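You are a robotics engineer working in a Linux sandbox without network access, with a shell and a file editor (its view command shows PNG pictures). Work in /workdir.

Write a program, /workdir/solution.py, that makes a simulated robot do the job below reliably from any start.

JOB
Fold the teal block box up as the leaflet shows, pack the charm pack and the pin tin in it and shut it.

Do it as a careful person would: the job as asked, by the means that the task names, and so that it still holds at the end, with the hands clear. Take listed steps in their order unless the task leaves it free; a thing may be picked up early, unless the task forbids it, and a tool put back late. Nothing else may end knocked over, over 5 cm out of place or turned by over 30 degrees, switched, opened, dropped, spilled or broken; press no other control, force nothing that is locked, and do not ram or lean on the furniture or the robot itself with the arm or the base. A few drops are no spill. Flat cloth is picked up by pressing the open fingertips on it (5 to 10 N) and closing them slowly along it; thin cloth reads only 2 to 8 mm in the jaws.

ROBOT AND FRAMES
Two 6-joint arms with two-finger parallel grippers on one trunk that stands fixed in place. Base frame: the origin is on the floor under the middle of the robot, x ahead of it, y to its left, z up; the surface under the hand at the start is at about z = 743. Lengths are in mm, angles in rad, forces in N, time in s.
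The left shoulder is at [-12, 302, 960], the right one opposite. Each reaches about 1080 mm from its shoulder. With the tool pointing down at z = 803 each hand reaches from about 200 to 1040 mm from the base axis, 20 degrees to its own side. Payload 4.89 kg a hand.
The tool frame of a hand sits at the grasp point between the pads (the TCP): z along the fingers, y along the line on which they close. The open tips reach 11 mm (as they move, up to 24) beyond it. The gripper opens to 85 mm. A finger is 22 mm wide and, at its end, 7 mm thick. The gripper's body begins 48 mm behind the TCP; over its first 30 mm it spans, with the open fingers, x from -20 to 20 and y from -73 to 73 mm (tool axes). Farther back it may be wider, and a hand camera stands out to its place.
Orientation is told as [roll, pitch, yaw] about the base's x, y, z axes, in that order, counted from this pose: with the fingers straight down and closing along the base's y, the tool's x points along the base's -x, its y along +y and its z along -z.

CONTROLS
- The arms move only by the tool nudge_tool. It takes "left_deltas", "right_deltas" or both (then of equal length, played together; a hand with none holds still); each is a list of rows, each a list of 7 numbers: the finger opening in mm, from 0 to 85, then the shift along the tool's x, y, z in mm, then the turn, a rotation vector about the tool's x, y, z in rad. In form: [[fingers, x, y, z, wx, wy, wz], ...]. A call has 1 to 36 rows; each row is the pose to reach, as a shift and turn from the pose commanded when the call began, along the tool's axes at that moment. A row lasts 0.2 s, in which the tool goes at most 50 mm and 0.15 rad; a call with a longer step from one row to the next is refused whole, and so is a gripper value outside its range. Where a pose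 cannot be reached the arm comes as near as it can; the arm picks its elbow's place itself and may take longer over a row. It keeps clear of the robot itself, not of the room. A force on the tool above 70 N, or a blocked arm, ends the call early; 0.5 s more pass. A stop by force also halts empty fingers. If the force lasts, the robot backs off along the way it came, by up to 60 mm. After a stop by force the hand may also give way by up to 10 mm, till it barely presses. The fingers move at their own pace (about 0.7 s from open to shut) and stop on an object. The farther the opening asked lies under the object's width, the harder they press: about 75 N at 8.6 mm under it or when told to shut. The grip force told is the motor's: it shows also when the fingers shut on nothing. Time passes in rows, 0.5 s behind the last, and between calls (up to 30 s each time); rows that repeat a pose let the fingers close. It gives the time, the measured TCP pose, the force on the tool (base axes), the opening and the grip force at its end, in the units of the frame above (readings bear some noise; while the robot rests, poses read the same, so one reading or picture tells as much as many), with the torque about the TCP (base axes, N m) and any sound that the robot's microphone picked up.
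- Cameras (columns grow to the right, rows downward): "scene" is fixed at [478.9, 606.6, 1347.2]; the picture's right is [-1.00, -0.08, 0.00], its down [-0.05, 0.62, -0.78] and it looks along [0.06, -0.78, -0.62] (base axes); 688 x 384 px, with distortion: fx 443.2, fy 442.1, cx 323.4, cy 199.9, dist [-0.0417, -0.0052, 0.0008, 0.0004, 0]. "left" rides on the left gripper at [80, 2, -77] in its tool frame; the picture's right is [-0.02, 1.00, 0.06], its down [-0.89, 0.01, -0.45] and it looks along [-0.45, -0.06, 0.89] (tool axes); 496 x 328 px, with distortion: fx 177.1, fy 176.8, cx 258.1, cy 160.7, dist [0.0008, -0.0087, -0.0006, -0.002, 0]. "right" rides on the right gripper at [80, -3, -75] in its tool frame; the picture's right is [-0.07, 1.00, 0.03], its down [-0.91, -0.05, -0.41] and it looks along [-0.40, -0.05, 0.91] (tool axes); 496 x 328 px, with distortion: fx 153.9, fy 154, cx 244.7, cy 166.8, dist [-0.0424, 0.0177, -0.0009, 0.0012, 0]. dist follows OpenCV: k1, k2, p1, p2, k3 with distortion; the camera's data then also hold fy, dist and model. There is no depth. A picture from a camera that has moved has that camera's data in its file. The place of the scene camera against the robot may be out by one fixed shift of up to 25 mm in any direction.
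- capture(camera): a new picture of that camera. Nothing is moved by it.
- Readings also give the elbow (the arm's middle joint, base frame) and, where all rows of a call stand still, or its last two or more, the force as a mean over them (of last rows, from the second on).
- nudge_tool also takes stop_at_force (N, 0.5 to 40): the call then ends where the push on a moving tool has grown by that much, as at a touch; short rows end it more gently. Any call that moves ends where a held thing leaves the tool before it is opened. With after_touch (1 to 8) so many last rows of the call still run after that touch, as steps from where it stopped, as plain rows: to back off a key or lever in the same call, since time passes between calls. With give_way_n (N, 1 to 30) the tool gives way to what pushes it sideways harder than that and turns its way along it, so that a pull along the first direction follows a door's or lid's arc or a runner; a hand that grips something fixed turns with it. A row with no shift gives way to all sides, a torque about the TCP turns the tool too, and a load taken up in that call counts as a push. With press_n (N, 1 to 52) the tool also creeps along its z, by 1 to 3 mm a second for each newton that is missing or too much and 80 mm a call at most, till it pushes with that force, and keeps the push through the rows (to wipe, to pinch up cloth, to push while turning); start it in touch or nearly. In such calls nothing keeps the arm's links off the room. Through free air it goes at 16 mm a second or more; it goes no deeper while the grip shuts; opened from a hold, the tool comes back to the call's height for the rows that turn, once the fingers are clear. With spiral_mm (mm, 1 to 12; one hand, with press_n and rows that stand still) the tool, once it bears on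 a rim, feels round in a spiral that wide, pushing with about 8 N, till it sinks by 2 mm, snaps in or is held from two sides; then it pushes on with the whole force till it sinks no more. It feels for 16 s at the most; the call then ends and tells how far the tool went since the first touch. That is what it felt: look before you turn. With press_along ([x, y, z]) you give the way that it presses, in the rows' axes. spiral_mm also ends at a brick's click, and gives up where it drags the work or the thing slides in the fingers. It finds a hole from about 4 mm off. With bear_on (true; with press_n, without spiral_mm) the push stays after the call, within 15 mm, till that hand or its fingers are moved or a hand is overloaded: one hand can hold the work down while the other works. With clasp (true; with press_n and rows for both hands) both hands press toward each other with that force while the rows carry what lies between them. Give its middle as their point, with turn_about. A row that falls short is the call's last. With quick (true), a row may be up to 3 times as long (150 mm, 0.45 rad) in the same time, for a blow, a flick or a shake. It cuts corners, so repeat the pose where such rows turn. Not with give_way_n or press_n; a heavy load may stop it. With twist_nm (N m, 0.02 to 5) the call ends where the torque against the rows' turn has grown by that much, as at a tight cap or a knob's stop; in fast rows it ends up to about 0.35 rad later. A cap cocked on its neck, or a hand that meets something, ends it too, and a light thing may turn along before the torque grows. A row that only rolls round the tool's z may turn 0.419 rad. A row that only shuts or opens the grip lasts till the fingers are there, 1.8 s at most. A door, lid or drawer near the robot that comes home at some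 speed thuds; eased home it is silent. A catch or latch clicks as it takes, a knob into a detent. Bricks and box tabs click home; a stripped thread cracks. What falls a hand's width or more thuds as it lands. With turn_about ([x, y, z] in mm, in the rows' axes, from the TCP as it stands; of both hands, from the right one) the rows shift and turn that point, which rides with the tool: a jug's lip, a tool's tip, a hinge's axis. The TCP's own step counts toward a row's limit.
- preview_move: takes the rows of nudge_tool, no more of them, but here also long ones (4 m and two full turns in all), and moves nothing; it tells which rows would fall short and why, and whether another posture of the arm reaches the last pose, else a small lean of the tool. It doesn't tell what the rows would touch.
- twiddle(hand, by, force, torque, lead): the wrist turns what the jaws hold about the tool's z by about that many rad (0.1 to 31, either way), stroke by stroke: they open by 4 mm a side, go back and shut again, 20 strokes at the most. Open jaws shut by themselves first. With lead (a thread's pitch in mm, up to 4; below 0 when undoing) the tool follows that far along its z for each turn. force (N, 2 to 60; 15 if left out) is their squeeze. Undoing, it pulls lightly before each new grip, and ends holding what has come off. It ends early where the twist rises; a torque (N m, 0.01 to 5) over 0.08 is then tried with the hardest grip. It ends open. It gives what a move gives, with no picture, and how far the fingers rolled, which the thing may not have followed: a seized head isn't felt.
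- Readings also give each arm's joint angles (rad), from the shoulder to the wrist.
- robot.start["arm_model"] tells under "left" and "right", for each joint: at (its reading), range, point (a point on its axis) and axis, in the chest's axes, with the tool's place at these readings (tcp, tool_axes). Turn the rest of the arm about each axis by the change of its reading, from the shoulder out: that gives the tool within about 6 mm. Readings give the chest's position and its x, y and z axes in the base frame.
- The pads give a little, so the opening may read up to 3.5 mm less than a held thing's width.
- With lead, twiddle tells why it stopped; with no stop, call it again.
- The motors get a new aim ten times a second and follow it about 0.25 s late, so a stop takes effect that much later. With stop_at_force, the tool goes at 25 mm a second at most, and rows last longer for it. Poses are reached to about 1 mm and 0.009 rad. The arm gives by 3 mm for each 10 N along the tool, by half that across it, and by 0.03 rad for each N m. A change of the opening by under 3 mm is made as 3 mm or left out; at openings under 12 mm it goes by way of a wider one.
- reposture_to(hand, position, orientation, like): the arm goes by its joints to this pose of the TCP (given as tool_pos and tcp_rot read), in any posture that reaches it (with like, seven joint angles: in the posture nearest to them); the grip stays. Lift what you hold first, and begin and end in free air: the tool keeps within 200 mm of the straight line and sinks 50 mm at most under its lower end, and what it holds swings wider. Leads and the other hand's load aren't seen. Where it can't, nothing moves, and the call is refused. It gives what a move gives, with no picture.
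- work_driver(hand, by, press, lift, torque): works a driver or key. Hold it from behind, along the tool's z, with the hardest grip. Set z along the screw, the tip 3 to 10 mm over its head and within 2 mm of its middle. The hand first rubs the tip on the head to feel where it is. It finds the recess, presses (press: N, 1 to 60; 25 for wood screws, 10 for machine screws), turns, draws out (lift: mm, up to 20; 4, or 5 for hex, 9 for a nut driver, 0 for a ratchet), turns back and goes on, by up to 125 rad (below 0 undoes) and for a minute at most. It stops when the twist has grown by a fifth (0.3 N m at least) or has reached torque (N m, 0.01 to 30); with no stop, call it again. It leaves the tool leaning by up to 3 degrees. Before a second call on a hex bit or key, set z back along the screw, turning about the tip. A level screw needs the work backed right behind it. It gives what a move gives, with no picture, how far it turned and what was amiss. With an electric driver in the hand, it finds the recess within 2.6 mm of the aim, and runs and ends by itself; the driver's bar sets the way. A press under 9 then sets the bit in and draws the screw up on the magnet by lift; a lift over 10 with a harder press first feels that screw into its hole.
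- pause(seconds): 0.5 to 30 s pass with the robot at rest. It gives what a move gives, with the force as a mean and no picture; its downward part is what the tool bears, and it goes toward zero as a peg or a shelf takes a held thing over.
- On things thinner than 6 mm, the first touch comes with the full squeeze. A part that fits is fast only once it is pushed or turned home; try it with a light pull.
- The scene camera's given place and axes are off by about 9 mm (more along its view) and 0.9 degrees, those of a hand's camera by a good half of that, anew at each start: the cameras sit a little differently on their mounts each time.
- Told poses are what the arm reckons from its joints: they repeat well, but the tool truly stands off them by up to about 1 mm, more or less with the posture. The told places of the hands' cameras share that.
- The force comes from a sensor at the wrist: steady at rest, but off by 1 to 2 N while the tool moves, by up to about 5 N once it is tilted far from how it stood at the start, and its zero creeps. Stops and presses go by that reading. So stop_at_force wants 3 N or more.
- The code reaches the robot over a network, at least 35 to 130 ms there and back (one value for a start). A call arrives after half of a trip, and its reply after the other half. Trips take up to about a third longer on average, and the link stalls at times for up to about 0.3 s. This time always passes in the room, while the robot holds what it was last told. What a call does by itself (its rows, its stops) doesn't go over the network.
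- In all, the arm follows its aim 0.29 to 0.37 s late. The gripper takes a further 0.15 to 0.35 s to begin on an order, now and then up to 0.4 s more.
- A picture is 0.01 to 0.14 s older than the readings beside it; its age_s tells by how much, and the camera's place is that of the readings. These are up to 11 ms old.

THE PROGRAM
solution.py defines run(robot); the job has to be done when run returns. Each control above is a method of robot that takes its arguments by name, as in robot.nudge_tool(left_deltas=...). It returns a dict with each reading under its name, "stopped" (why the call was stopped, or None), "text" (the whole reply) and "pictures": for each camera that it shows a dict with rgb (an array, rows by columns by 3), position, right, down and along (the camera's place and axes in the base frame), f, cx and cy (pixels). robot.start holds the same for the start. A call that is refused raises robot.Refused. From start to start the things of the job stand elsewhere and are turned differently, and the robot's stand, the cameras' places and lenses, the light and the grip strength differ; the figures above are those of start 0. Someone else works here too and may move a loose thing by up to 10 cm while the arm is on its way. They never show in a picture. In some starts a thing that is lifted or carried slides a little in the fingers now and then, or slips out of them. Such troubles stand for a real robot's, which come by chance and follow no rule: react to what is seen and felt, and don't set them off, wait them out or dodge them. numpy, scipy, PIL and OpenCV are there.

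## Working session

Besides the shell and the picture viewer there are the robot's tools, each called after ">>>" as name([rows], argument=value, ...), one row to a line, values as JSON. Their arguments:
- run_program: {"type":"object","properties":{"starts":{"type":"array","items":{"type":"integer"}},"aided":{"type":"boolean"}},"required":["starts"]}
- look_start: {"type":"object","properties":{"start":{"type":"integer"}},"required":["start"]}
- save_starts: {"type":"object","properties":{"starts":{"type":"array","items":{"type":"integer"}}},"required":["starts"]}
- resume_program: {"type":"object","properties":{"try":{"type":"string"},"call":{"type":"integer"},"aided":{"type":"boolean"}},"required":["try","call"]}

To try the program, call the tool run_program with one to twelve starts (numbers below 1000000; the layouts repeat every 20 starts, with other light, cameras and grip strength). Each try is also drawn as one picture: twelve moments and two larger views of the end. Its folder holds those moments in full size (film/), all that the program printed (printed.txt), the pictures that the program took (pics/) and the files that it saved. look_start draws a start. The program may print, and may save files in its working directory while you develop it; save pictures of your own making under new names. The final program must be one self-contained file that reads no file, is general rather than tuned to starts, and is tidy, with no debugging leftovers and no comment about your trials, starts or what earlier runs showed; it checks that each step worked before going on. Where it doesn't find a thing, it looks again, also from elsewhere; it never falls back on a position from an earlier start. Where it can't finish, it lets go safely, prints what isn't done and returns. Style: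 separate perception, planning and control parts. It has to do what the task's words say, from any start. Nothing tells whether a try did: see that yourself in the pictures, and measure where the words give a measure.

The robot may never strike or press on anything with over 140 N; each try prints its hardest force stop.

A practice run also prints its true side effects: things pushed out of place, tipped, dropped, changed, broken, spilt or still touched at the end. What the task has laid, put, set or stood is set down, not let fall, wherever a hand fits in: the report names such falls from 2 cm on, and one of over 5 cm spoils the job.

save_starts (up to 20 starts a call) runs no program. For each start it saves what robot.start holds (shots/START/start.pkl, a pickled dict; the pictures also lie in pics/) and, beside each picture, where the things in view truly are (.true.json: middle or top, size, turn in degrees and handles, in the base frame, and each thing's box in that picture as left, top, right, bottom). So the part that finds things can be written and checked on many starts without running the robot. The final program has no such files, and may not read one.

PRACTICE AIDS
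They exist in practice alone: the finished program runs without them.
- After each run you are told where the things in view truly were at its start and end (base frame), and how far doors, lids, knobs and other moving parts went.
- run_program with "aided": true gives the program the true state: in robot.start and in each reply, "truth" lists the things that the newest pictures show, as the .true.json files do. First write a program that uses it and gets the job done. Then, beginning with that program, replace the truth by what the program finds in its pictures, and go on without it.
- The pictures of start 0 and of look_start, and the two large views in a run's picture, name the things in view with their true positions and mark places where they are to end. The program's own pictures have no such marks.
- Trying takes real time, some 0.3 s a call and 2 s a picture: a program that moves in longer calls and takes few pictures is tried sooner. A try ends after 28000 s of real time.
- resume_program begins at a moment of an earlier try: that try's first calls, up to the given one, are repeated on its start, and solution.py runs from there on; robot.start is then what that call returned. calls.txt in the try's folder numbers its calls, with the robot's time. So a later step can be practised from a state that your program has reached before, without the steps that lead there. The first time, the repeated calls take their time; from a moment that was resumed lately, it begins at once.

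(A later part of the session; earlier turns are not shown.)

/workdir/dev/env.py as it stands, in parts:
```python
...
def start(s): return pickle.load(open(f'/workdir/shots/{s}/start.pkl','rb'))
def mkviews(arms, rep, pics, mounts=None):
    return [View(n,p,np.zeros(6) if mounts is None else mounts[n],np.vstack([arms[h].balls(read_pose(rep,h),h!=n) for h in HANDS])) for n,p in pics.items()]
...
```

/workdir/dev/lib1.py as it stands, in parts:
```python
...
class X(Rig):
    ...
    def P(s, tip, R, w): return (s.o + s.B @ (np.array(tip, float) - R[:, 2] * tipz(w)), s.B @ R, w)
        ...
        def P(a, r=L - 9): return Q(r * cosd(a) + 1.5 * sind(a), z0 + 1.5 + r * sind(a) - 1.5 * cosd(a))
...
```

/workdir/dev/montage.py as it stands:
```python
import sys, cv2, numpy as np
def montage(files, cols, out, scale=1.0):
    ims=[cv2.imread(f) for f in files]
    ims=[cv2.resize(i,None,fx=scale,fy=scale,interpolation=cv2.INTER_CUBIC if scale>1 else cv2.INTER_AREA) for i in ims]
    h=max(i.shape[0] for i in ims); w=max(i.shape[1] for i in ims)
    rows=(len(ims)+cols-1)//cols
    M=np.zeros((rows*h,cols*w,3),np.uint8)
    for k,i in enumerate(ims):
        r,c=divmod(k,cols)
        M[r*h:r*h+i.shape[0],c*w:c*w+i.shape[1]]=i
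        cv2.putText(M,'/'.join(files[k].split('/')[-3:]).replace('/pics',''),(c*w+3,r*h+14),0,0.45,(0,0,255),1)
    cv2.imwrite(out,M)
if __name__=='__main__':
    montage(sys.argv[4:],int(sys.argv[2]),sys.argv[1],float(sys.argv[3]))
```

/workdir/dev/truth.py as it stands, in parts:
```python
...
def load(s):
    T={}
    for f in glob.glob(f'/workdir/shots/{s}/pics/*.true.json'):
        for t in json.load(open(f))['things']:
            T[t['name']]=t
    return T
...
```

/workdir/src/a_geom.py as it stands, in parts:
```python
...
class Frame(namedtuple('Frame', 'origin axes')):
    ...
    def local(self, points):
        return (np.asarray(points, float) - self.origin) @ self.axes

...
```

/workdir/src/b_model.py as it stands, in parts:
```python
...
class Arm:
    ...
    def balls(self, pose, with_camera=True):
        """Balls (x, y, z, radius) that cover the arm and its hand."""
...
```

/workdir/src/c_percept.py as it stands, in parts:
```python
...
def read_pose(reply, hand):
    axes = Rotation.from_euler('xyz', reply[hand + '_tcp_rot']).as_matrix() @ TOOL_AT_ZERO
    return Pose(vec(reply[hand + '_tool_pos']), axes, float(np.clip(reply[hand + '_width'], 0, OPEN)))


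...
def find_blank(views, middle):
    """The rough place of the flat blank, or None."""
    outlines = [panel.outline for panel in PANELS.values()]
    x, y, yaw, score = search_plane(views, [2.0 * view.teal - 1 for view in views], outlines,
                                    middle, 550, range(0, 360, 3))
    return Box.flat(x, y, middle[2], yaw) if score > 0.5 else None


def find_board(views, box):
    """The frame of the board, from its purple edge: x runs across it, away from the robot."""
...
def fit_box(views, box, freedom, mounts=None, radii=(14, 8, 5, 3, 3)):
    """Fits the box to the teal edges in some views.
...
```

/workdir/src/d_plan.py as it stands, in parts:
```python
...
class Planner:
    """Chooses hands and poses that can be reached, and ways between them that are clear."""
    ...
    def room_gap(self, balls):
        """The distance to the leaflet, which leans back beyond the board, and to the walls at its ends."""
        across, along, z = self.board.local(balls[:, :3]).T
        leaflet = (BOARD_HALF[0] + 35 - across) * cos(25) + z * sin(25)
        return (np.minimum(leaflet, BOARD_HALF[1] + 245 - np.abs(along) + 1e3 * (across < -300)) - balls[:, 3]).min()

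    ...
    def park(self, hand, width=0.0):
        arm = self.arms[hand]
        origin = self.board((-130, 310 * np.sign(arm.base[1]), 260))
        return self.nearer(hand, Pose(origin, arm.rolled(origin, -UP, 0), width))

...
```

```bash
cd /workdir && cat dev/lib0.py dev/lib1.py; echo ------; cat dev/e25.py; echo -----; cat dev/e26.py
```

```text
import numpy as np, cv2, pickle
from scipy.spatial.transform import Rotation as Rot
np.set_printoptions(suppress=True, precision=1, linewidth=200)
R0 = np.diag([-1., 1., -1.])
def unit(v):
    v = np.asarray(v, float); return v / np.linalg.norm(v)
def rpy2R(r): return Rot.from_euler('xyz', r).as_matrix() @ R0
def R2rpy(R): return Rot.from_matrix(R @ R0.T).as_euler('xyz')
def rv(v): return Rot.from_rotvec(v).as_matrix()
def logR(R): return Rot.from_matrix(R).as_rotvec()
def frame(z, x):
    z = unit(z); x = np.asarray(x, float); x = unit(x - z * (x @ z)); return np.c_[x, np.cross(z, x), z]
class Rig:
    def __init__(s, robot):
        s.r = robot; s.last = robot.start; s.cmd = {}; s.w = {}
        for h in ('left', 'right'):
            s.sync(h); s.w[h] = min(85, s.last[h + '_width'])
    def pose(s, h): return np.array(s.last[h + '_tool_pos'], float), rpy2R(s.last[h + '_tcp_rot'])
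    def sync(s, h): s.cmd[h] = s.pose(h)
    def play(s, tracks, **kw):
        n = max(len(t) for t in tracks.values())
        tracks = {h: t + [t[-1]] * (n - len(t)) for h, t in tracks.items()}
        for i in range(0, n, 36):
            a = {}
            for h, t in tracks.items():
                p0, Rr = s.cmd[h]
                a[h + '_deltas'] = [[float(w)] + list(map(float, Rr.T @ (p - p0))) + list(map(float, logR(Rr.T @ R))) for p, R, w in t[i:i + 36]]
            s.last = s.r.nudge_tool(**a, **kw)
            for h, t in tracks.items():
                p, R, w = t[i:i + 36][-1]; s.cmd[h] = (p, R); s.w[h] = w
                if s.last['stopped']: s.sync(h)
            if s.last['stopped']:
                print('STOP', s.last['stopped'][:75]); break
        return s.last
    def line(s, a, b, step=45, turn=.14):
        (p0, Ra), (p1, Rb, w) = a, b
        d = logR(Ra.T @ Rb)
        n = max(1, int(np.ceil(max(np.linalg.norm(p1 - p0) / step, np.linalg.norm(d) / turn))))
        return [(p0 + (p1 - p0) * k / n, Ra @ rv(d * k / n), w) for k in range(1, n + 1)]
    def go(s, h, p=None, R=None, w=None, step=45, **kw):
        p = s.cmd[h][0] if p is None else np.asarray(p, float); R = s.cmd[h][1] if R is None else R; w = s.w[h] if w is None else w
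        return s.play({h: s.line(s.cmd[h], (p, R, w), step)}, **kw)
def cam_in_tool(st, h):
    c = st['pictures'][h]; p = np.array(st[h + '_tool_pos']); R = rpy2R(st[h + '_tcp_rot'])
    return R.T @ (c['position'] - p), R.T @ np.c_[c['right'], c['down'], c['along']]
def look_pose(ct, pos, along, down):
    z = unit(along); y = np.asarray(down, float); y = unit(y - z * (y @ z)); C = np.c_[np.cross(y, z), y, z]
    R = Rot.from_matrix(C @ ct[1].T).as_matrix()
    return np.asarray(pos, float) - R @ ct[0], R
PARTS = {'': (0, 0), 'back wall': (0, 113.2), 'front wall': (0, -113.2), 'inner wall': (0, -172.4), 'left back ear': (-108, 112.6), 'left front ear': (-108, -112.6),
         'right back ear': (108, 112.6), 'right front ear': (108, -112.6), 'left lid wing': (-97.7, 224.7), 'right lid wing': (97.7, 224.7), 'left side': (-108.3, 0), 'right side': (108.3, 0),
         'lid': (0, 221.3), 'lid flap': (0, 324.5), 'wall top': (0, -143.1)}
def things(rep):
    t = rep.get('truth') or []
    if isinstance(t, dict):
        out = {}
        for v in t.values():
            for x in (v['things'] if isinstance(v, dict) else v if isinstance(v, list) else []): out[x['name']] = x
        return out
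    return {x['name']: x for x in t}
def true_box(rep):
    T = things(rep); A = []; B = []
    for n, uv in PARTS.items():
        k = ('teal block box ' + n).strip()
        if k in T: A.append(uv); B.append(T[k]['centre'][:2])
    A = np.array(A, float); B = np.array(B); a = A - A.mean(0); b = B - B.mean(0)
    th = np.arctan2((a[:, 0] * b[:, 1] - a[:, 1] * b[:, 0]).sum(), (a * b).sum())
    R = rv([0, 0, th]); o = B.mean(0) - R[:2, :2] @ A.mean(0)
    return np.r_[o, T['teal block box']['foot_top_z'][0]], R
def angles(rep):
    T = things(rep)
    b = T.get('teal block box', {})
    return ' '.join('%s=%.0f' % (''.join(w[0] for w in k[15:].split()), t['now']) for k, t in sorted(T.items()) if 'now' in t and abs(t['now']) > .5) + ' box %s %s %s' % (b.get('centre'), b.get('yaw'), b.get('tilt'))
def tipz(w): return np.sqrt(57.5 ** 2 - (w / 2 - 5.7) ** 2) - 33
def sind(a): return np.sin(np.radians(a))
def cosd(a): return np.cos(np.radians(a))
def ori(yaw, lu=0, lv=0):
    """yaw: direction of tool x in box frame (deg from +u); lean of the body toward +u, +v in deg"""
    return rv(np.radians([-lv, lu, 0])) @ frame([0, 0, -1], [cosd(yaw), sind(yaw), 0])
class X(Rig):
    def __init__(s, robot, dz=-.7):
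        super().__init__(robot); s.dz = dz; s.T = {}; s.locate(robot.start)
    def locate(s, rep=None):
        T = things(rep or s.last); A = []; Bm = []
        piv = {'back wall': (0, 86.5), 'front wall': (0, -86.5), 'left side': (-81.5, 0), 'right side': (81.5, 0)}
        if abs(T.get('teal block box back wall', {}).get('now', 9)) < 1: piv['lid'] = (0, 139.6)
        for n, uv in piv.items():
            if 'teal block box ' + n in T: A.append(uv); Bm.append(T['teal block box ' + n]['pivot'][:2])
        b = T['teal block box']; A.append((0, 0)); Bm.append(b['centre'][:2])
        A = np.array(A, float); Bm = np.array(Bm); a = A - A.mean(0); c = Bm - Bm.mean(0)
        th = np.arctan2((a[:, 0] * c[:, 1] - a[:, 1] * c[:, 0]).sum(), (a * c).sum())
        s.B = rv([0, 0, th]); s.o = np.r_[Bm.mean(0) - s.B[:2, :2] @ A.mean(0), b['foot_top_z'][0] + s.dz]
    def P(s, tip, R, w): return (s.o + s.B @ (np.array(tip, float) - R[:, 2] * tipz(w)), s.B @ R, w)
    def tip(s, h, cmd=False):
        p, R = s.cmd[h] if cmd else s.pose(h); return s.B.T @ (p + R[:, 2] * tipz(s.w[h]) - s.o)
    def rot(s, h): return s.B.T @ s.cmd[h][1]
    def F(s, h): return s.B.T @ np.array(s.last[h + '_force'])
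    def track(s, h, pts, step=45):
        cur = s.cmd[h]; R = s.rot(h); w = s.w[h]; out = []
        for q in pts:
            st = step
            if isinstance(q, dict): R = q.get('R', R); w = q.get('w', w); st = q.get('step', step); q = q['p']
            t = s.P(q, R, w); out += s.line(cur, t, st); cur = t[:2]
        return out
    def path(s, h, *pts, step=45, **kw): return s.play({h: s.track(h, pts, step)}, **kw)
    def press(s, h, n, d=(0, 0, -1), rows=3, **kw):
        r = s.play({h: [s.cmd[h] + (s.w[h],)] * rows}, press_n=n, press_along=[float(x) for x in s.cmd[h][1].T @ s.B @ unit(d)], **kw)
        s.sync(h); return r
    def hold(s, h, u, v, R, n=35):
        t = s.tip(h); low = 11 * abs(R[2, 0]) + 7 * abs(R[2, 1])
        s.path(h, dict(p=(t[0], t[1], max(t[2], 90))), dict(p=(u, v, 90), R=R, w=0), (u, v, 5 + low)); s.press(h, n, bear_on=True)
    def rep(s, tag, h): 
        print(tag, s.tip(h), 'F', s.F(h), angles(s.last), [l for l in s.last['text'].split('\n') if 'click' in l or 'sound' in l] or '')
    def leave(s, h, z=90):
        t = s.tip(h); s.path(h, (t[0], t[1], z + 10)); s.sync(h)
    def fold(s, h, H, n, L, R, amax, off=6):
        H = np.r_[H, 0.]; n = np.r_[n, 0.]; Z = np.array([0, 0, 1.])
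        Q = lambda d, z: H + n * (d + off) + Z * z
        t = s.tip(h)
        s.path(h, (t[0], t[1], max(90, t[2])), dict(p=Q(L + 6, 90), R=R, w=0), Q(L + 6, 4))
        s.path(h, Q(L + 6, -3), step=1, stop_at_force=3)
        z0 = max(s.tip(h)[2], -1.5); r = L - 5
        for k in range(4):
            s.path(h, Q(r, z0 - .7), step=4)
            f = s.F(h) @ n
            if f > 10: break
            r -= min(4, (13 - f) * .5)
        s.rep('push %d' % k, h)
        s.path(h, *[Q(r * cosd(a), z0 - .7 + r * sind(a)) for a in (10, 25, 45)]); s.rep('lift', h)
        def P(a, r=L - 9): return Q(r * cosd(a) + 1.5 * sind(a), z0 + 1.5 + r * sind(a) - 1.5 * cosd(a))
        s.path(h, Q(L + 10, 35), Q(L + 6, 3), Q(L + 6, 3), dict(p=Q(L - 2, 4), step=12), dict(p=Q(L - 9, 14), step=12), dict(p=Q(L - 24, 26), step=12), dict(p=P(90), step=12),
               *[P(a) for a in np.linspace(100, amax, 9)], P(amax)); s.rep('max', h)
        s.path(h, *[P(a, L - 13) for a in np.linspace(amax - 15, 90, 5)], Q(30, 35), Q(30, 90)); s.rep('rest', h)
------
def run(robot):
    g = X(robot); h = 'left'
    def rep(tag, h): print(tag, g.tip(h), g.F(h), ' '.join(a for a in angles(g.last).split(' ') if a[:2] not in ('fw', 'iw', 'ls', 'rs') and 'fe' not in a), g.last.get('heard', ''))
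    g.rep = lambda tag, h: rep(tag, h) if tag in ('lift', 'rest') or 'push' in tag else None
    g.path('left', (0, 300, 110))
    g.hold('right', 0, 165, ori(-90, 0, -20), 30)
    g.fold('left', (-77, 250), (-1, 0), 43, ori(90), 185)
    g.fold('left', (77, 250), (1, 0), 43, ori(90), 185)
    g.fold('left', (0, 302.7), (0, 1), 44, ori(180), 95)
    robot.capture(camera='left'); g.leave('right')
    g.path('right', dict(p=(0, -20, 95), R=ori(-90, 0, -30)), (0, -10, 14)); g.press('right', 30, bear_on=True)
    for sg in (-1, 1): g.path(h, dict(p=(sg * 35, 115, 90), R=ori(90, 0, 15)), (sg * 35, 115, 30), (sg * 40, 85, 30), (sg * 55, 65, 30), (sg * 40, 85, 30), (sg * 35, 110, 30), (sg * 35, 110, 90), step=15)
    def G(a):
        f = min(a - 20, 45); r = 215.5
        return dict(p=(0, 86.5 + r * cosd(a) - 18 * sind(f), 1.5 + r * sind(a) + 18 * cosd(f)), R=ori(180, 0, -f))
    g.path(h, dict(G(0), p=(0, 330, 80), w=50)); robot.capture(camera='left')
    g.path(h, dict(G(0), w=50), dict(G(0), w=0))
    g.path(h, *[G(a) for a in range(10, 81, 10)])
    g.path(h, *[G(a) for a in range(70, 29, -10)])
    g.path(h, dict(G(30), w=50)); t = g.tip(h); g.path(h, t + (0, -5, 45)); rep('rest', h)
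    g.leave('right'); robot.capture(camera='right')
    RF = ori(-90, 0, -30)
    def CI(v, z): return np.array([0, v, z]) + RF[:, 0] * 11
    g.path('right', dict(p=CI(-100, 100), R=RF)); g.locate(); g.path('right', CI(-100, 46), CI(-90, 46))
    R = ori(90, 0, 25)
    def T(b, l, s=135):
        a = b + l; H = np.array([0, 86.5 + 53.1 * cosd(b), 1.5 + 53.1 * sind(b)]); d = np.array([0, cosd(a), sind(a)]); n = np.array([0, sind(a), -cosd(a)])
        if a < 65: return H + 164.5 * d + R[:, 0] * 11 + R[:, 2] * (164.5 - s)
        return H + s * d + n * (1.5 + 11 * abs(n @ R[:, 0]))
    g.path(h, dict(p=(0, 335, 200), R=R, w=0), (0, 325, 25), T(15, 0), T(25, 2), T(35, 5), T(45, 10), T(60, 18), T(75, 27), T(88, 40), T(90, 50), step=15); rep('50', h)
    g.path('right', CI(-130, 46), CI(-130, 110))
    g.path(h, T(90, 60), T(90, 69), step=8); robot.capture(camera='left'); robot.capture(camera='right'); robot.capture(camera='scene'); g.last = robot.pause(seconds=.5); rep('69', h); g.locate()
    def Q(l, f, r=32):
        a = 90 + l; H = np.array([0, 86.5 + 163.1 * cosd(a), 54.6 + 163.1 * sind(a)]); a += f
        return H + r * np.array([0, cosd(a), sind(a)]) + 1.5 * np.array([0, sind(a), -cosd(a)]) + RF[:, 0] * 11
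    g.path('right', Q(66, 45), Q(69, 64), step=6); rep('take', 'right')
    RB = ori(90, 0, 10)
    def CB(v, z): return np.array([0, v, z]) + RB[:, 0] * 11
    g.path(h, T(90, 55), dict(p=CB(125, 100), R=RB), CB(125, 45)); rep('Boff', h)
    g.path(h, CB(88, 45), step=5); rep('back', h)
    for l, f in ((70, 80), (71, 95), (72, 108), (75, 108), (79, 104)):
        g.path('right', Q(l, f), step=3); rep('%d/%d' % (l, f), 'right')
    robot.capture(camera='right')
-----
def run(robot):
    g = X(robot); h = 'left'; g.w = {'left': 0, 'right': 0}
    def rep(tag, h): print(tag, g.tip(h)[1:], g.F(h)[1:], ' '.join(a for a in angles(g.last).split(' ') if a[:2] not in ('fw', 'iw', 'ls', 'rs') and 'fe' not in a), g.last.get('heard', ''))
    g.path('right', (0, -81, 60), step=3); g.sync('right'); rep('ease', 'right')
    R = ori(90, 0, 20)
    g.path(h, (0, 112, 43), step=4); rep('Boff', h)
    g.path(h, (0, 112, 110), dict(p=(0, -20, 110), R=R), (0, -20, 92)); robot.capture(camera='left'); robot.capture(camera='scene')
    g.path(h, (0, -22, 78), step=4); rep('down', h)
    g.path('right', (0, -130, 66), step=8); rep('Foff', h)
    for z in (70, 62, 55, 50):
        g.path(h, (0, -24, z), step=4); rep('down', h)
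    for z in (58, 64, 72, 90, 140):
        g.path(h, (0, -24, z), step=4 if z < 100 else 20); rep('up', h)
    robot.capture(camera='left'); robot.capture(camera='scene'); robot.capture(camera='right'); g.last = robot.pause(seconds=10); rep('later', h)
```

```bash
cd /workdir && cat dev/e7.py; echo -----; cat dev/e9.py; echo ------; cat dev/e12.py; echo -----; cat dev/e13.py; echo ----; cat dev/e14.py; cat dev/tab.py dev/truth.py; python3 dev/tab.py
```

```text
def ear(g, h, sg, sv, s, gap=12):
    R = ori(90 * sv, sg * (90 - s), 0)
    n = np.array([-sg * sind(s), 0, cosd(s)]); up = np.array([sg * cosd(s), 0, sind(s)]); t = np.array([0, sv, 0.]); H = np.array([sg * 81.5, sv * 83.1, 1.5])
    w = 50; r = 38
    def P(th, hh=30):
        c = r * sind(th) - 1.5 * cosd(th) - (12.5 if th < 90 else 6 if th == 90 else 0)
        return H + n * (c - w / 2) + t * (r * cosd(th) + 11 + 1.5 * sind(th)) + up * hh
    p = g.tip(h)
    E = H + n * (gap / 2 - 1.5) - t * 29 + up * 30
    g.path(h, (p[0], p[1], max(p[2], 80)), dict(p=P(-45, 80), R=R, w=w), P(-45), *[P(a) for a in (-15, 15, 45, 70, 90, 115, 140)], E); g.rep('swept', h)
    g.path(h, dict(p=E, w=gap), E, E); g.rep('pinch %.1f' % g.last[h + '_width'], h)
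    g.path(h, dict(p=E, w=w), E, E, E + up * 50); g.rep('free', h)
def run(robot):
    g = X(robot)
    g.path('right', (135, -40, 90), (100, -150, 100))
    g.hold('left', 0, 30, ori(90, 0, 20), 20)
    ear(g, 'right', 1, -1, 78); ear(g, 'right', -1, -1, 85)
    g.path('left', (0, 30, 90), (0, 150, 100))
    g.hold('right', 0, -30, ori(-90, 0, -20), 20)
    ear(g, 'left', 1, 1, 78); ear(g, 'left', -1, 1, 85)
    g.path('right', (0, -30, 100), (0, -200, 100))
    g.hold('left', 0, 20, ori(90, 0, 22), 35)
    robot.capture(camera='left'); g.locate()
    h = 'right'; R = ori(180); U = 0; L = 111
    g.path(h, dict(p=(U, -86.5 - L - 14, 90), R=R, w=0), (U, -86.5 - L - 14, 3))
    g.path(h, (U, -86.5 - L - 14, -3), step=1, stop_at_force=3)
    z0 = g.tip(h)[2] - .7; r = L - 4
    g.path(h, (U, -86.5 - L - 13, z0), (U, -86.5 - r - 6, z0), step=4); g.rep('edge', h)
    g.path(h, *[(U, -86.5 - r * cosd(a) - 6, z0 + r * sind(a)) for a in (6, 16, 26, 36)]); g.rep('lift', h)
    g.path(h, (U, -215, 55), (U, -220, 6)); g.rep('rest', h)
    robot.capture(camera='scene')
-----
def run(robot):
    g = X(robot)
    h = 'right'; U = 0
    def rep(tag): g.rep(tag, h)
    z0 = g.tip(h)[2]
    R = ori(-90)
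    g.path(h, (U, -216, 10), dict(p=(U, -216, 10), R=R), (U, -216, 3)); g.path(h, (U, -216, -3), step=1, stop_at_force=3)
    z0 = g.tip(h)[2]; r = 54.5 - 3
    g.path(h, (U, -215, z0 - .7), dict(p=(U, -143 - r - 11, z0 - .7), step=4)); rep('edge')
    g.path(h, *[(U, -143 - r * cosd(a) - 11, z0 - .7 + r * sind(a)) for a in (8, 20, 35, 50)]); rep('lift')
    R = ori(-90, 0, -25)
    def C(v, z): return np.array([U, v, z0 + z]) + R[:, 0] * 11
    def A(a, r): return C(-86.5 - r * cosd(a), 1.5 + r * sind(a))
    g.path(h, (U, -215, 45), dict(p=C(-204, 12), R=R)); rep('rest')
    g.path(h, C(-192, 12), A(14, 100), A(25, 95), A(40, 92), A(60, 92)); rep('60')
    g.path(h, A(80, 92), A(100, 92)); rep('100')
    def T(a, r): return C(-86.5 + r * sind(a), 54.5 + r * cosd(a))
    robot.capture(camera='left')
    for a in (45, 65, 85):
        g.path(h, T(a - 10, 42), T(a, 42)); rep('top %d' % a)
    robot.capture(camera='left')
    g.path(h, T(45, 42), T(0, 42), A(60, 92), A(50, 130)); rep('rest')
    robot.capture(camera='left')
------
def run(robot):
    g = X(robot); h = 'right'; V = -42; L = 53.5; hinge = 81.5
    def rep(tag): print(tag, g.tip(h)[[0, 2]], g.F(h)[[0, 2]], g.F('left')[[0, 2]], angles(g.last).split(' box')[0], end=' | ')
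    for sg, R, off in ((-1, ori(180), 11), (1, ori(-90), 6)):
        if sg > 0:
            t = g.tip('left'); g.path('left', (t[0], t[1], 40)); g.sync('left')
        g.hold('left', -sg * 32, 50, ori(90, -sg * 10, 20))
        g.locate()
        t = g.tip(h)
        g.path(h, (t[0], t[1], max(90, t[2])), dict(p=(sg * (hinge + L + off + 6), V, 90), R=R, w=0), (sg * (hinge + L + off + 6), V, 4))
        g.path(h, (sg * (hinge + L + off + 6), V, -4), step=1, stop_at_force=3)
        z0 = g.tip(h)[2]; r = L - 4
        for k in range(4):
            g.path(h, (sg * (hinge + r + off), V, z0 - .7), step=4); rep('push')
            f = sg * g.F(h)[0]
            if f > 12: break
            r -= min(4, (14 - f) * .5)
        t = g.tip(h, True)
        for a in (3, 10, 40):
            g.path(h, t + (-sg * r * (1 - cosd(a)), 0, r * sind(a))); rep('lift')
        g.path(h, (sg * (145 + off), V, 35))
        robot.capture(camera='right')
        g.path(h, (sg * (140 + off), V, 3)); rep('rest'); print()
-----
def run(robot):
    g = X(robot); h = 'left'
    def rep(tag, h): print(tag, g.tip(h), g.F(h), g.last[h + '_width'], angles(g.last), [l for l in g.last['text'].split('\n') if 'click' in l or 'sound' in l] or '')
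    g.path(h, (0, 20, 50)); g.sync(h)
    g.path(h, (0, 30, 95), dict(p=(0, 83, 95), R=ori(90), w=85), (0, 83, 72))
    robot.capture(camera='left')
    g.press(h, 12, rows=4); rep('on', h)
    p, R = g.cmd[h]
    g.play({h: [(p, R, w) for w in (80, 75, 70, 65, 60, 56, 52, 48, 48, 48) for _ in range(2)]}, press_n=20); g.sync(h); rep('closed', h)
    g.press(h, 30, rows=3, bear_on=True); rep('held', h)
    robot.capture(camera='left'); robot.capture(camera='scene'); g.locate(g.last)
    h = 'right'; R = ori(-90); w = 42
    def C(v, z): return (0, v - w / 2 - 7, z)
    def A(a, r): return C(-86.5 - r * cosd(a), 1.5 + r * sind(a))
    def T(a, r): return C(-86.5 + r * sind(a), 54.5 + r * cosd(a))
    g.path(h, dict(p=A(50, 115), R=R, w=w), A(55, 92), A(80, 92), A(100, 92), step=20); rep('100', h)
    for a in (45, 70, 88):
        g.path(h, T(a - 12, 45), T(a, 45)); rep('top %d' % a, h)
    for z in (42, 28):
        g.path(h, (0, -90 + w / 2, z), step=8); rep('down', h)
    robot.capture(camera='right')
    for ws in ((36, 30, 24), (18, 12), (8, 8, 8)):
        g.path(h, *[dict(p=(0, -88.3 + max(x, 10) / 2, 14 + 14 * (x - 8) / 34), w=x) for x in ws for _ in range(2)]); rep('close', h)
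    print(g.last['text'][:1500])
    g.path(h, dict(p=(0, -83.3, 14), w=24), (0, -83.3, 14), (0, -83.3, 14), (0, -83.3, 14), (0, -83.3, 90)); rep('free', h)
    t = g.tip('left'); g.path('left', (t[0], t[1], 100)); rep('free', 'left')
    robot.capture(camera='right'); robot.capture(camera='scene'); g.last = robot.pause(seconds=.5)
----
def run(robot):
    g = X(robot); h = 'right'
    keys = set(robot.start)
    def rep(tag, h): print(tag, g.tip(h), g.F(h), g.last[h + '_width'], angles(g.last), {k: g.last[k] for k in g.last if k not in keys and 'force' not in k and 'press' not in k}, [l for l in g.last['text'].split('\n') if 'click' in l or 'sound' in l] or '')
    g.path('left', (0, 120, 110), (0, 220, 110))
    g.path(h, dict(p=(0, -83, 90), w=0), (0, -83, 90), (0, -83, 62)); rep('above', h)
    for z in (54, 50, 46, 42):
        g.path(h, (0, -83, z), step=3); rep('z', h)
    g.path(h, (0, -83, 90)); rep('free', h)
    robot.capture(camera='right'); robot.capture(camera='left');  g.last = robot.pause(seconds=.5); rep('free', h)
import sys; sys.path.insert(0,'/workdir/dev')
from truth import load
exec(open('/workdir/dev/lib0.py').read())
def layout(s):
    T=load(s); o,B=true_box({'truth':list(T.values())}); return T,o,B
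if __name__=='__main__':
  for s in range(20):
    T,o,B=layout(s)
    f=lambda p:(B.T@(np.array(p)-o))[:2].round().astype(int)
    bd=([t for n,t in T.items() if 'board' in n]+[dict(centre=o,yaw=np.degrees(np.arctan2(B[1,0],B[0,0]))-90)])[0]; lf=([t for n,t in T.items() if 'leaflet' in n]+[None])[0]
    yaw=np.degrees(np.arctan2(B[1,0],B[0,0]))
    print(s,'o',o.round(),'yaw %.0f'%yaw,'L',f([60,420,0]),'R',f([60,-420,0]),'board',f(bd['centre']),'%.0f'%((bd['yaw']+90-yaw+90)%180-90),'leaf',f(lf['centre']) if lf else None,'%.0f'%((lf['yaw']+90-yaw+90)%180-90) if lf else '','pack',f(T['charm pack']['centre']) if 'charm pack' in T else None,'tin',f(T['pin tin']['centre']) if 'pin tin' in T else None)
import json, glob, numpy as np, pickle
def load(s):
    T={}
    for f in glob.glob(f'/workdir/shots/{s}/pics/*.true.json'):
        for t in json.load(open(f))['things']:
            T[t['name']]=t
    return T
if __name__=='__main__':
    names=set()
    for s in range(20):
        T=load(s); names|=set(T)
        b=T['teal block box']; p=T['purple-edged project board']
        d=pickle.load(open(f'/workdir/shots/{s}/start.pkl','rb'))
        print(s,'box',b['centre'],b['size'],b['yaw'],'in',T['teal block box inside']['size'],'| board',p['centre'],p['size'],p['yaw'])
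        for n in ('charm pack','pin tin'):
            if n in T: print('     ',n,T[n]['centre'],T[n]['size'],T[n]['yaw'],T[n]['tilt'],end='')
        print('  L',d['left_tool_pos'],d['left_tcp_rot'],'R',d['right_tool_pos'])
    print(names)
0 o [ 526. -116.  752.] yaw 12 L [-344  622] R [-519 -200] board [2 4] -19 leaf None  pack [   5 -362] tin [-163 -310]
1 o [586. -56. 750.] yaw 7 L [-466  535] R [-565 -299] board [57 50] -3 leaf None  pack [ 129 -299] tin [ -16 -289]
2 o [627.  39. 745.] yaw 6 L [-521  442] R [-615 -393] board [2 1] -1 leaf None  pack [ -57 -278] tin [  99 -317]
3 o [669. 243. 751.] yaw 38 L [-371  515] R [-888 -147] board [ 33 -28] -1 leaf [358  59] -5 pack [ -72 -268] tin [ 145 -329]
4 o [724.  28. 739.] yaw 10 L [-583  505] R [-734 -321] board [-3  2] -7 leaf None  pack [  42 -331] tin [  99 -208]
5 o [739.  -8. 751.] yaw 6 L [-632  493] R [-716 -342] board [-2  3] -1 leaf None  pack [ -16 -306] tin [ -92 -252]
6 o [692. 136. 757.] yaw 41 L [-292  629] R [-842   -6] board [0 0] 0 leaf None  pack [  59 -252] tin [  93 -343]
7 o [703. 215. 743.] yaw 55 L [-198  645] R [-888  166] board [1 4] -16 leaf None  pack [-224 -303] tin [ -23 -340]
8 o [666. 201. 754.] yaw -165 L [ 527 -370] R [748 441] board [-14  69] 18 leaf [-312  -25] 21 pack [-161  338] tin [-139  437]
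9 o [453. -29. 743.] yaw 19 L [-229  551] R [-498 -245] board [3 5] -19 leaf [ 280 -189] -24 pack [-108 -334] tin [-219 -299]
10 o [730. 186. 752.] yaw 37 L [-393  592] R [-900  -78] board [ 1 -3] -5 leaf None  pack [-158 -243] tin [ -83 -359]
11 o [507. 154. 744.] yaw -3 L [-460  242] R [-416 -597] board [1 4] 19 leaf [275 120] 14 pack [  -2 -343] tin [ 193 -288]
12 o [402. -70. 748.] yaw 8 L [-269  534] R [-389 -298] board [ 11 -36] -5 leaf [340 -86] -4 pack [ -72 -275] tin [ 127 -248]
13 o [735. 121. 753.] yaw 32 L [-417  610] R [-859 -104] board [24 52] 5 leaf None  pack [  83 -267] tin [ 174 -260]
14 o [426. -60. 758.] yaw 1 L [-355  488] R [-374 -352] board [64 16] 3 leaf [396 -42] 3 pack [  -3 -293] tin [  90 -229]
15 o [511. 192. 741.] yaw 2 L [-441  246] R [-475 -593] board [ 42 -74] 10 leaf [363 -96] 4 pack [ -18 -425] tin [ 179 -290]
16 o [721. 154. 759.] yaw 53 L [-187  688] R [-857  181] board [-5  4] -16 leaf None  pack [-140 -248] tin [-138 -314]
17 o [711.  67. 755.] yaw 11 L [-571  472] R [-733 -352] board [-3  0] 1 leaf None  pack [-123 -282] tin [ 115 -324]
18 o [414.  -5. 741.] yaw 4 L [-323  449] R [-382 -389] board [-1 -2] -7 leaf [ 302 -125] -13 pack [  95 -297] tin [  -7 -371]
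19 o [723.  76. 748.] yaw -3 L [-680  310] R [-638 -529] board [-4  5] 9 leaf None  pack [  94 -368] tin [  52 -254]
```

View /workdir/start0/pics/000_scene.png

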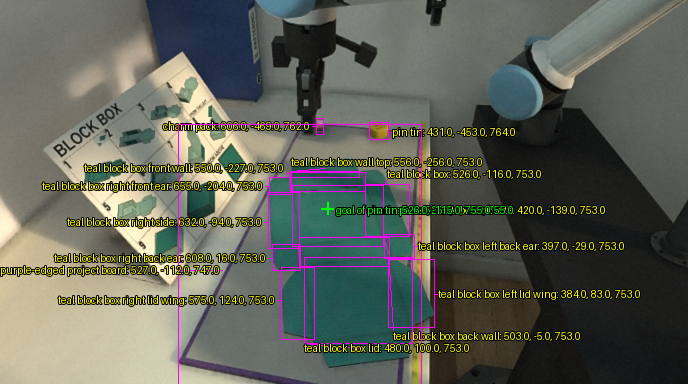

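```bash
cd /workdir && ls runs/032_start2 runs/032_start2/pics runs/032_start2/film; python3 - <<'E'
import pickle
d=pickle.load(open('/workdir/shots/0/start.pkl','rb'))
print(d.keys()); print(d['arm_model']['right'])
E
```

```text
runs/032_start2:
calls.txt
film
film.png
pics
printed.txt
solution.py

runs/032_start2/film:
00_184s.png
01_194s.png
02_204s.png
03_218s.png
04_234s.png
05_248s.png
06_262s.png
07_279s.png
08_295s.png
09_309s.png
10_323s.png
11_334s.png

runs/032_start2/pics:
197_left.json
197_left.png
198_scene.json
198_scene.png
210_left.json
210_left.png
211_scene.json
211_scene.png
212_right.json
212_right.png
dict_keys(['stopped', 'text', 'time_s', 'left_tool_pos', 'left_tcp_rot', 'left_force', 'left_wrist_torque', 'left_width', 'left_grip_force', 'left_joint angles', 'left_elbow', 'right_tool_pos', 'right_tcp_rot', 'right_force', 'right_wrist_torque', 'right_width', 'right_grip_force', 'right_joint angles', 'right_elbow', 'chest position', 'chest axes', 'pictures', 'arm_model'])
{'at': [-0.65048, -0.65258, 0.0, 2.20645, 1.55526, 1.57115, -0.64926], 'range': [[-2.96706, 2.96706], [-1.65806, 1.95477], [0.0, 0.0], [0.03491, 2.86234], [-1.15192, 4.76475], [-2.96706, 2.96706], [-3.05433, 3.05433]], 'point': [[60.0, -420.0, 0.0], [143.6, -310.2, 0.0], [143.6, -310.2, 0.0], [-141.1, -258.2, 337.7], [170.8, -495.5, 344.3], [247.7, -394.4, 344.3], [327.4, -455.1, 244.4]], 'axis': [[0.0, 0.0, 1.0], [0.6056, 0.7958, 0.0], [0.0, 0.0, 0.0], [0.6056, 0.7958, 0.0], [-0.6056, -0.7958, 0.0], [-0.7958, 0.6056, -0.0014], [0.0009, -0.0012, -1.0]], 'slides': [False, False, False, False, False, False, False], 'tcp': [327.5, -455.3, 102.4], 'tool_axes': [[-1.0, 0.0012, -0.0009], [0.0012, 1.0, -0.0012], [0.0009, -0.0012, -1.0]]}
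```

```bash
cd /workdir && cat > dev/t4.py <<'E'
exec(open('/workdir/dev/env.py').read())
for s in range(20):
    d=start(s); arms={h:Arm(d,h) for h in HANDS}
    views=mkviews(arms,d,d['pictures']); b=find_blank(views,vec(600,0,750)); mounts={n:np.zeros(6) for n in d['pictures']}
    box,q=fit_box(views,b,dict(x=20,y=20,z=10,yaw=5),mounts,(25,18,12,8,5,3,3)); P=Planner(arms,find_board(views,box))
    o=[]
    for h in HANDS:
        p=read_pose(d,h); pk=P.park(h)
        o+=[h[0],P.board.local(arms[h].base).round(),'start',P.board.local(p.origin).round(),'gap %.0f'%P.room_gap(arms[h].balls(p)),'park',None if pk is None else P.board.local(pk.origin).round()]
    print(s,'%.0f'%np.degrees(np.arctan2(P.board.axes[1,0],P.board.axes[0,0])),*o)
a=arms['left']; print(a.upper,a.fore,a.link,a.tool,a.shoulder_offset,a.forearm_offset,a.wrist_offset,a.base)
E
python3 dev/t4.py
```

```text
0 -7 l [-534.  459.  209.] start [ 21.  65. 265.] gap 242 park [-130.  310.  260.] r [-425. -374.  209.] start [-155. -374.  312.] gap 176 park [-130. -310.  260.]
1 4 l [-549.  461.  213.] start [-75.  47. 275.] gap 271 park [-130.  310.  260.] r [-603. -378.  213.] start [-157. -345.  259.] gap 110 park [-130. -310.  260.]
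2 4 l [-539.  421.  216.] start [-78. 104. 275.] gap 259 park [-130.  310.  260.] r [-603. -417.  216.] start [ -84. -447.  275.] gap 20 park [-130. -310.  260.]
3 37 l [-416.  534.  210.] start [  3. 228. 238.] gap 100 park [-130.  310.  260.] r [-922. -137.  210.] start [-310. -152.  287.] gap 410 park [-130. -310.  260.]
4 3 l [-635.  424.  219.] start [-47. 146. 252.] gap 244 park [-130.  310.  260.] r [-675. -415.  219.] start [-214. -244.  289.] gap 307 park [-130. -310.  260.]
5 5 l [-640.  481.  211.] start [-132.  112.  331.] gap 266 park [-130.  310.  260.] r [-714. -356.  211.] start [-277. -251.  244.] gap 300 park [-130. -310.  260.]
6 39 l [-378.  693.  206.] start [ 76. 296. 339.] gap -79 park None r [-907.   40.  206.] start [-334. -139.  333.] gap 440 park [-144. -304.  260.]
7 40 l [-353.  569.  214.] start [-30. 109. 295.] gap 80 park [-130.  310.  260.] r [-896.  -72.  214.] start [-331. -223.  274.] gap 356 park [-130. -310.  260.]
8 32 l [-391.  567.  205.] start [ 98. 172. 241.] gap 64 park [-130.  310.  260.] r [-836. -145.  205.] start [-196. -240.  256.] gap 318 park [-130. -310.  260.]
9 -0 l [-396.  443.  215.] start [105.  61. 310.] gap 179 park [-130.  310.  260.] r [-392. -397.  215.] start [ 166. -493.  331.] gap -13 park [-130. -310.  260.]
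10 32 l [-441.  556.  207.] start [ 70. 191. 236.] gap 97 park [-130.  310.  260.] r [-892. -153.  207.] start [-254. -268.  233.] gap 291 park [-130. -310.  260.]
11 16 l [-356.  380.  212.] start [ 29.  32. 262.] gap 240 park [-130.  310.  260.] r [-588. -427.  212.] start [ -95. -361.  257.] gap 82 park [-130. -310.  260.]
12 2 l [-335.  545.  216.] start [149. 144. 291.] gap 83 park [-130.  310.  260.] r [-369. -294.  216.] start [  43. -378.  328.] gap 120 park [-130. -310.  260.]
13 37 l [-394.  598.  205.] start [-152.  153.  339.] gap 111 park [-130.  310.  260.] r [-896.  -76.  205.] start [-364. -256.  339.] gap 615 park [-130. -310.  260.]
14 3 l [-400.  484.  200.] start [ 75.  90. 302.] gap 136 park [-130.  310.  260.] r [-449. -354.  200.] start [ -21. -395.  232.] gap 85 park [-130. -310.  260.]
15 12 l [-423.  402.  221.] start [114. 144. 342.] gap 198 park [-130.  310.  260.] r [-603. -419.  221.] start [  35. -332.  283.] gap 103 park [-130. -310.  260.]
16 37 l [-369.  607.  206.] start [-120.  192.  317.] gap 56 park [-130.  310.  260.] r [-872.  -65.  206.] start [-361. -251.  336.] gap 612 park [-130. -310.  260.]
17 11 l [-564.  477.  201.] start [-155.  178.  291.] gap 220 park [-130.  310.  260.] r [-731. -347.  201.] start [-286. -293.  323.] gap 258 park [-130. -310.  260.]
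18 -2 l [-367.  409.  224.] start [148.  28. 334.] gap 165 park [-130.  310.  260.] r [-336. -431.  224.] start [  33. -356.  245.] gap 91 park [-130. -310.  260.]
19 5 l [-626.  395.  218.] start [  7. 229. 238.] gap 194 park [-130.  310.  260.] r [-700. -442.  218.] start [-184. -340.  343.] gap 94 park [-130. -310.  260.]
424.9895379337261 391.9982908126004 99.99652038002903 241.97991679166748 138.00568828856294 6.9443514385879705 133.94555961856094 [ 60.  419.9 959.9]
```

```bash
cd /workdir && python3 dev/montage.py dev/m2.png 3 0.8 shots/{6,7,8,16,5,19}/pics/*scene.png; ls shots/6/pics
```

```text
000_left.json
000_left.png
000_left.true.json
000_right.json
000_right.png
000_right.true.json
000_scene.json
000_scene.png
000_scene.true.json
```

View /workdir/dev/m2.png

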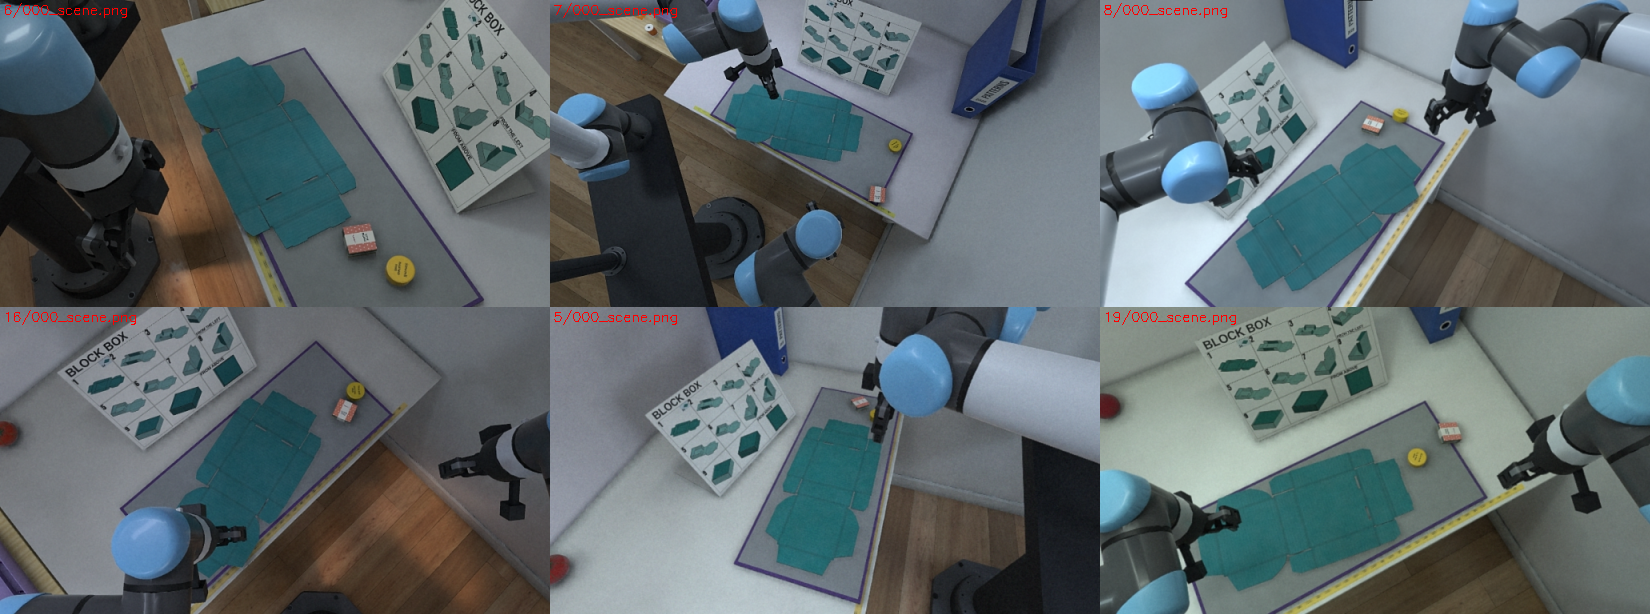

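```bash
cd /workdir && python3 - <<'E'
import re
p='src/d_plan.py'; s=open(p).read()
s=s.replace('''and to the walls at its ends."""''','''and to the wall at its right."""''')
s=s.replace("BOARD_HALF[1] + 245 - np.abs(along) + 1e3 * (across < -300))","BOARD_HALF[1] + 245 + along)")
open(p,'w').write(s)
E
time python3 dev/t3.py
```

```text
0 R*0/17 R0/8 L*0/9 L0/9 R*0/5 R2/9 R*0/13 L*0/11 L*0/15 L*0/14 L*0/22 L*0/14 146 0.8s
1 R*0/14 R0/8 L*0/9 L0/9 R*0/5 R0/9 R*0/13 L*0/11 L*0/14 L*0/13 L*0/22 L*0/13 140 0.7s
2 R*0/13 R0/8 L*0/9 L0/9 R*0/5 R0/9 R*0/13 L*0/11 L*0/13 L*0/13 L*0/22 L*0/13 138 0.7s
3 R*0/16 L*0/15 L*0/18 L0/9 R*0/8 L*0/8 R*1/17 L*0/10 L*0/9 L*3/17 L0/7 L*0/17 151 1.4s
4 R*0/14 L*1/9 L0/8 L0/9 R*0/5 FAIL(no hand ) R*0/13 L*0/11 L*0/12 L*0/13 L0/7 L*0/13 114 0.7s
5 R*0/14 L*4/9 L0/8 L2/9 R*0/5 FAIL(no hand ) R*0/13 L*0/11 FAIL(no hand ) L*0/13 L0/7 FAIL(no hand ) 89 0.6s
6 R*0/17 L*0/15 L*0/16 L0/9 R*0/11 L*2/17 R*0/14 L*0/11 L*0/10 R*0/55 L*0/57 L*0/17 249 0.9s
7 R*0/18 L*0/15 R*0/14 L*0/11 R*0/5 L*2/7 R*5/10 L*0/12 FAIL(no hand ) R*0/13 L*0/14 L*0/17 136 2.0s
8 L*0/12 L0/8 L*0/23 R*0/6 L*2/5 L*0/9 L*0/13 R*0/11 FAIL(no hand ) L*0/9 R*0/9 FAIL(no hand ) 105 0.7s
9 R*0/17 R0/8 L*0/9 L0/11 R*0/5 R*2/9 R*0/13 L*0/19 FAIL(no hand ) L*0/13 L*0/22 L*0/15 141 0.7s
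10 R*0/16 L*0/15 R*0/15 L*0/8 R*0/5 FAIL(no hand ) R*2/13 L*0/10 L*0/9 L*3/17 L0/7 L*0/17 132 0.7s
11 R*0/10 R0/8 L*2/9 L*2/9 R*0/5 R0/9 R*0/13 L*0/11 L*0/9 L*0/13 L*0/22 L*0/13 131 0.9s
12 R*0/18 R0/8 L*0/9 L0/10 FAIL(no hand ) R*0/5 R*0/13 L*0/19 FAIL(no hand ) L*0/13 L*0/22 L*0/13 130 0.8s
13 R*0/15 L*0/15 R*0/15 L*0/6 R*0/7 FAIL(no hand ) R*0/13 L*0/11 L*0/11 L*0/13 L0/7 L*0/14 127 0.7s
14 R*0/15 R0/8 L*0/9 L0/9 R*2/5 R*0/9 R*0/13 L*0/19 L*0/14 L*0/13 L*0/22 L*0/13 149 0.8s
15 R*0/12 R0/8 L*2/9 L*0/9 R*0/5 R0/9 R*0/13 L*0/10 L*0/9 L*0/13 L*0/22 L*0/13 132 0.9s
16 R*0/19 L*0/15 R*0/14 L*0/13 R*0/11 L*2/7 R*4/10 L*0/11 FAIL(no hand ) R*0/13 L*0/14 L*0/17 144 0.8s
17 R*0/14 L*1/9 L0/8 L0/9 R*0/5 FAIL(no hand ) R*0/13 L*0/11 L*0/12 L*0/13 L0/7 L*0/13 114 0.6s
18 R*0/14 R0/8 L*0/9 L0/9 R*0/5 R0/9 R*0/13 L*0/11 L*0/14 R*0/17 L*0/7 L*0/13 129 0.7s
19 R*0/12 L*1/9 L0/8 L2/9 R*0/5 FAIL(no hand ) R*0/13 L*0/10 L*0/11 L*0/13 L0/7 L*0/13 110 0.7s
real	1m43.061s
user	1m45.579s
sys	0m0.143s
```

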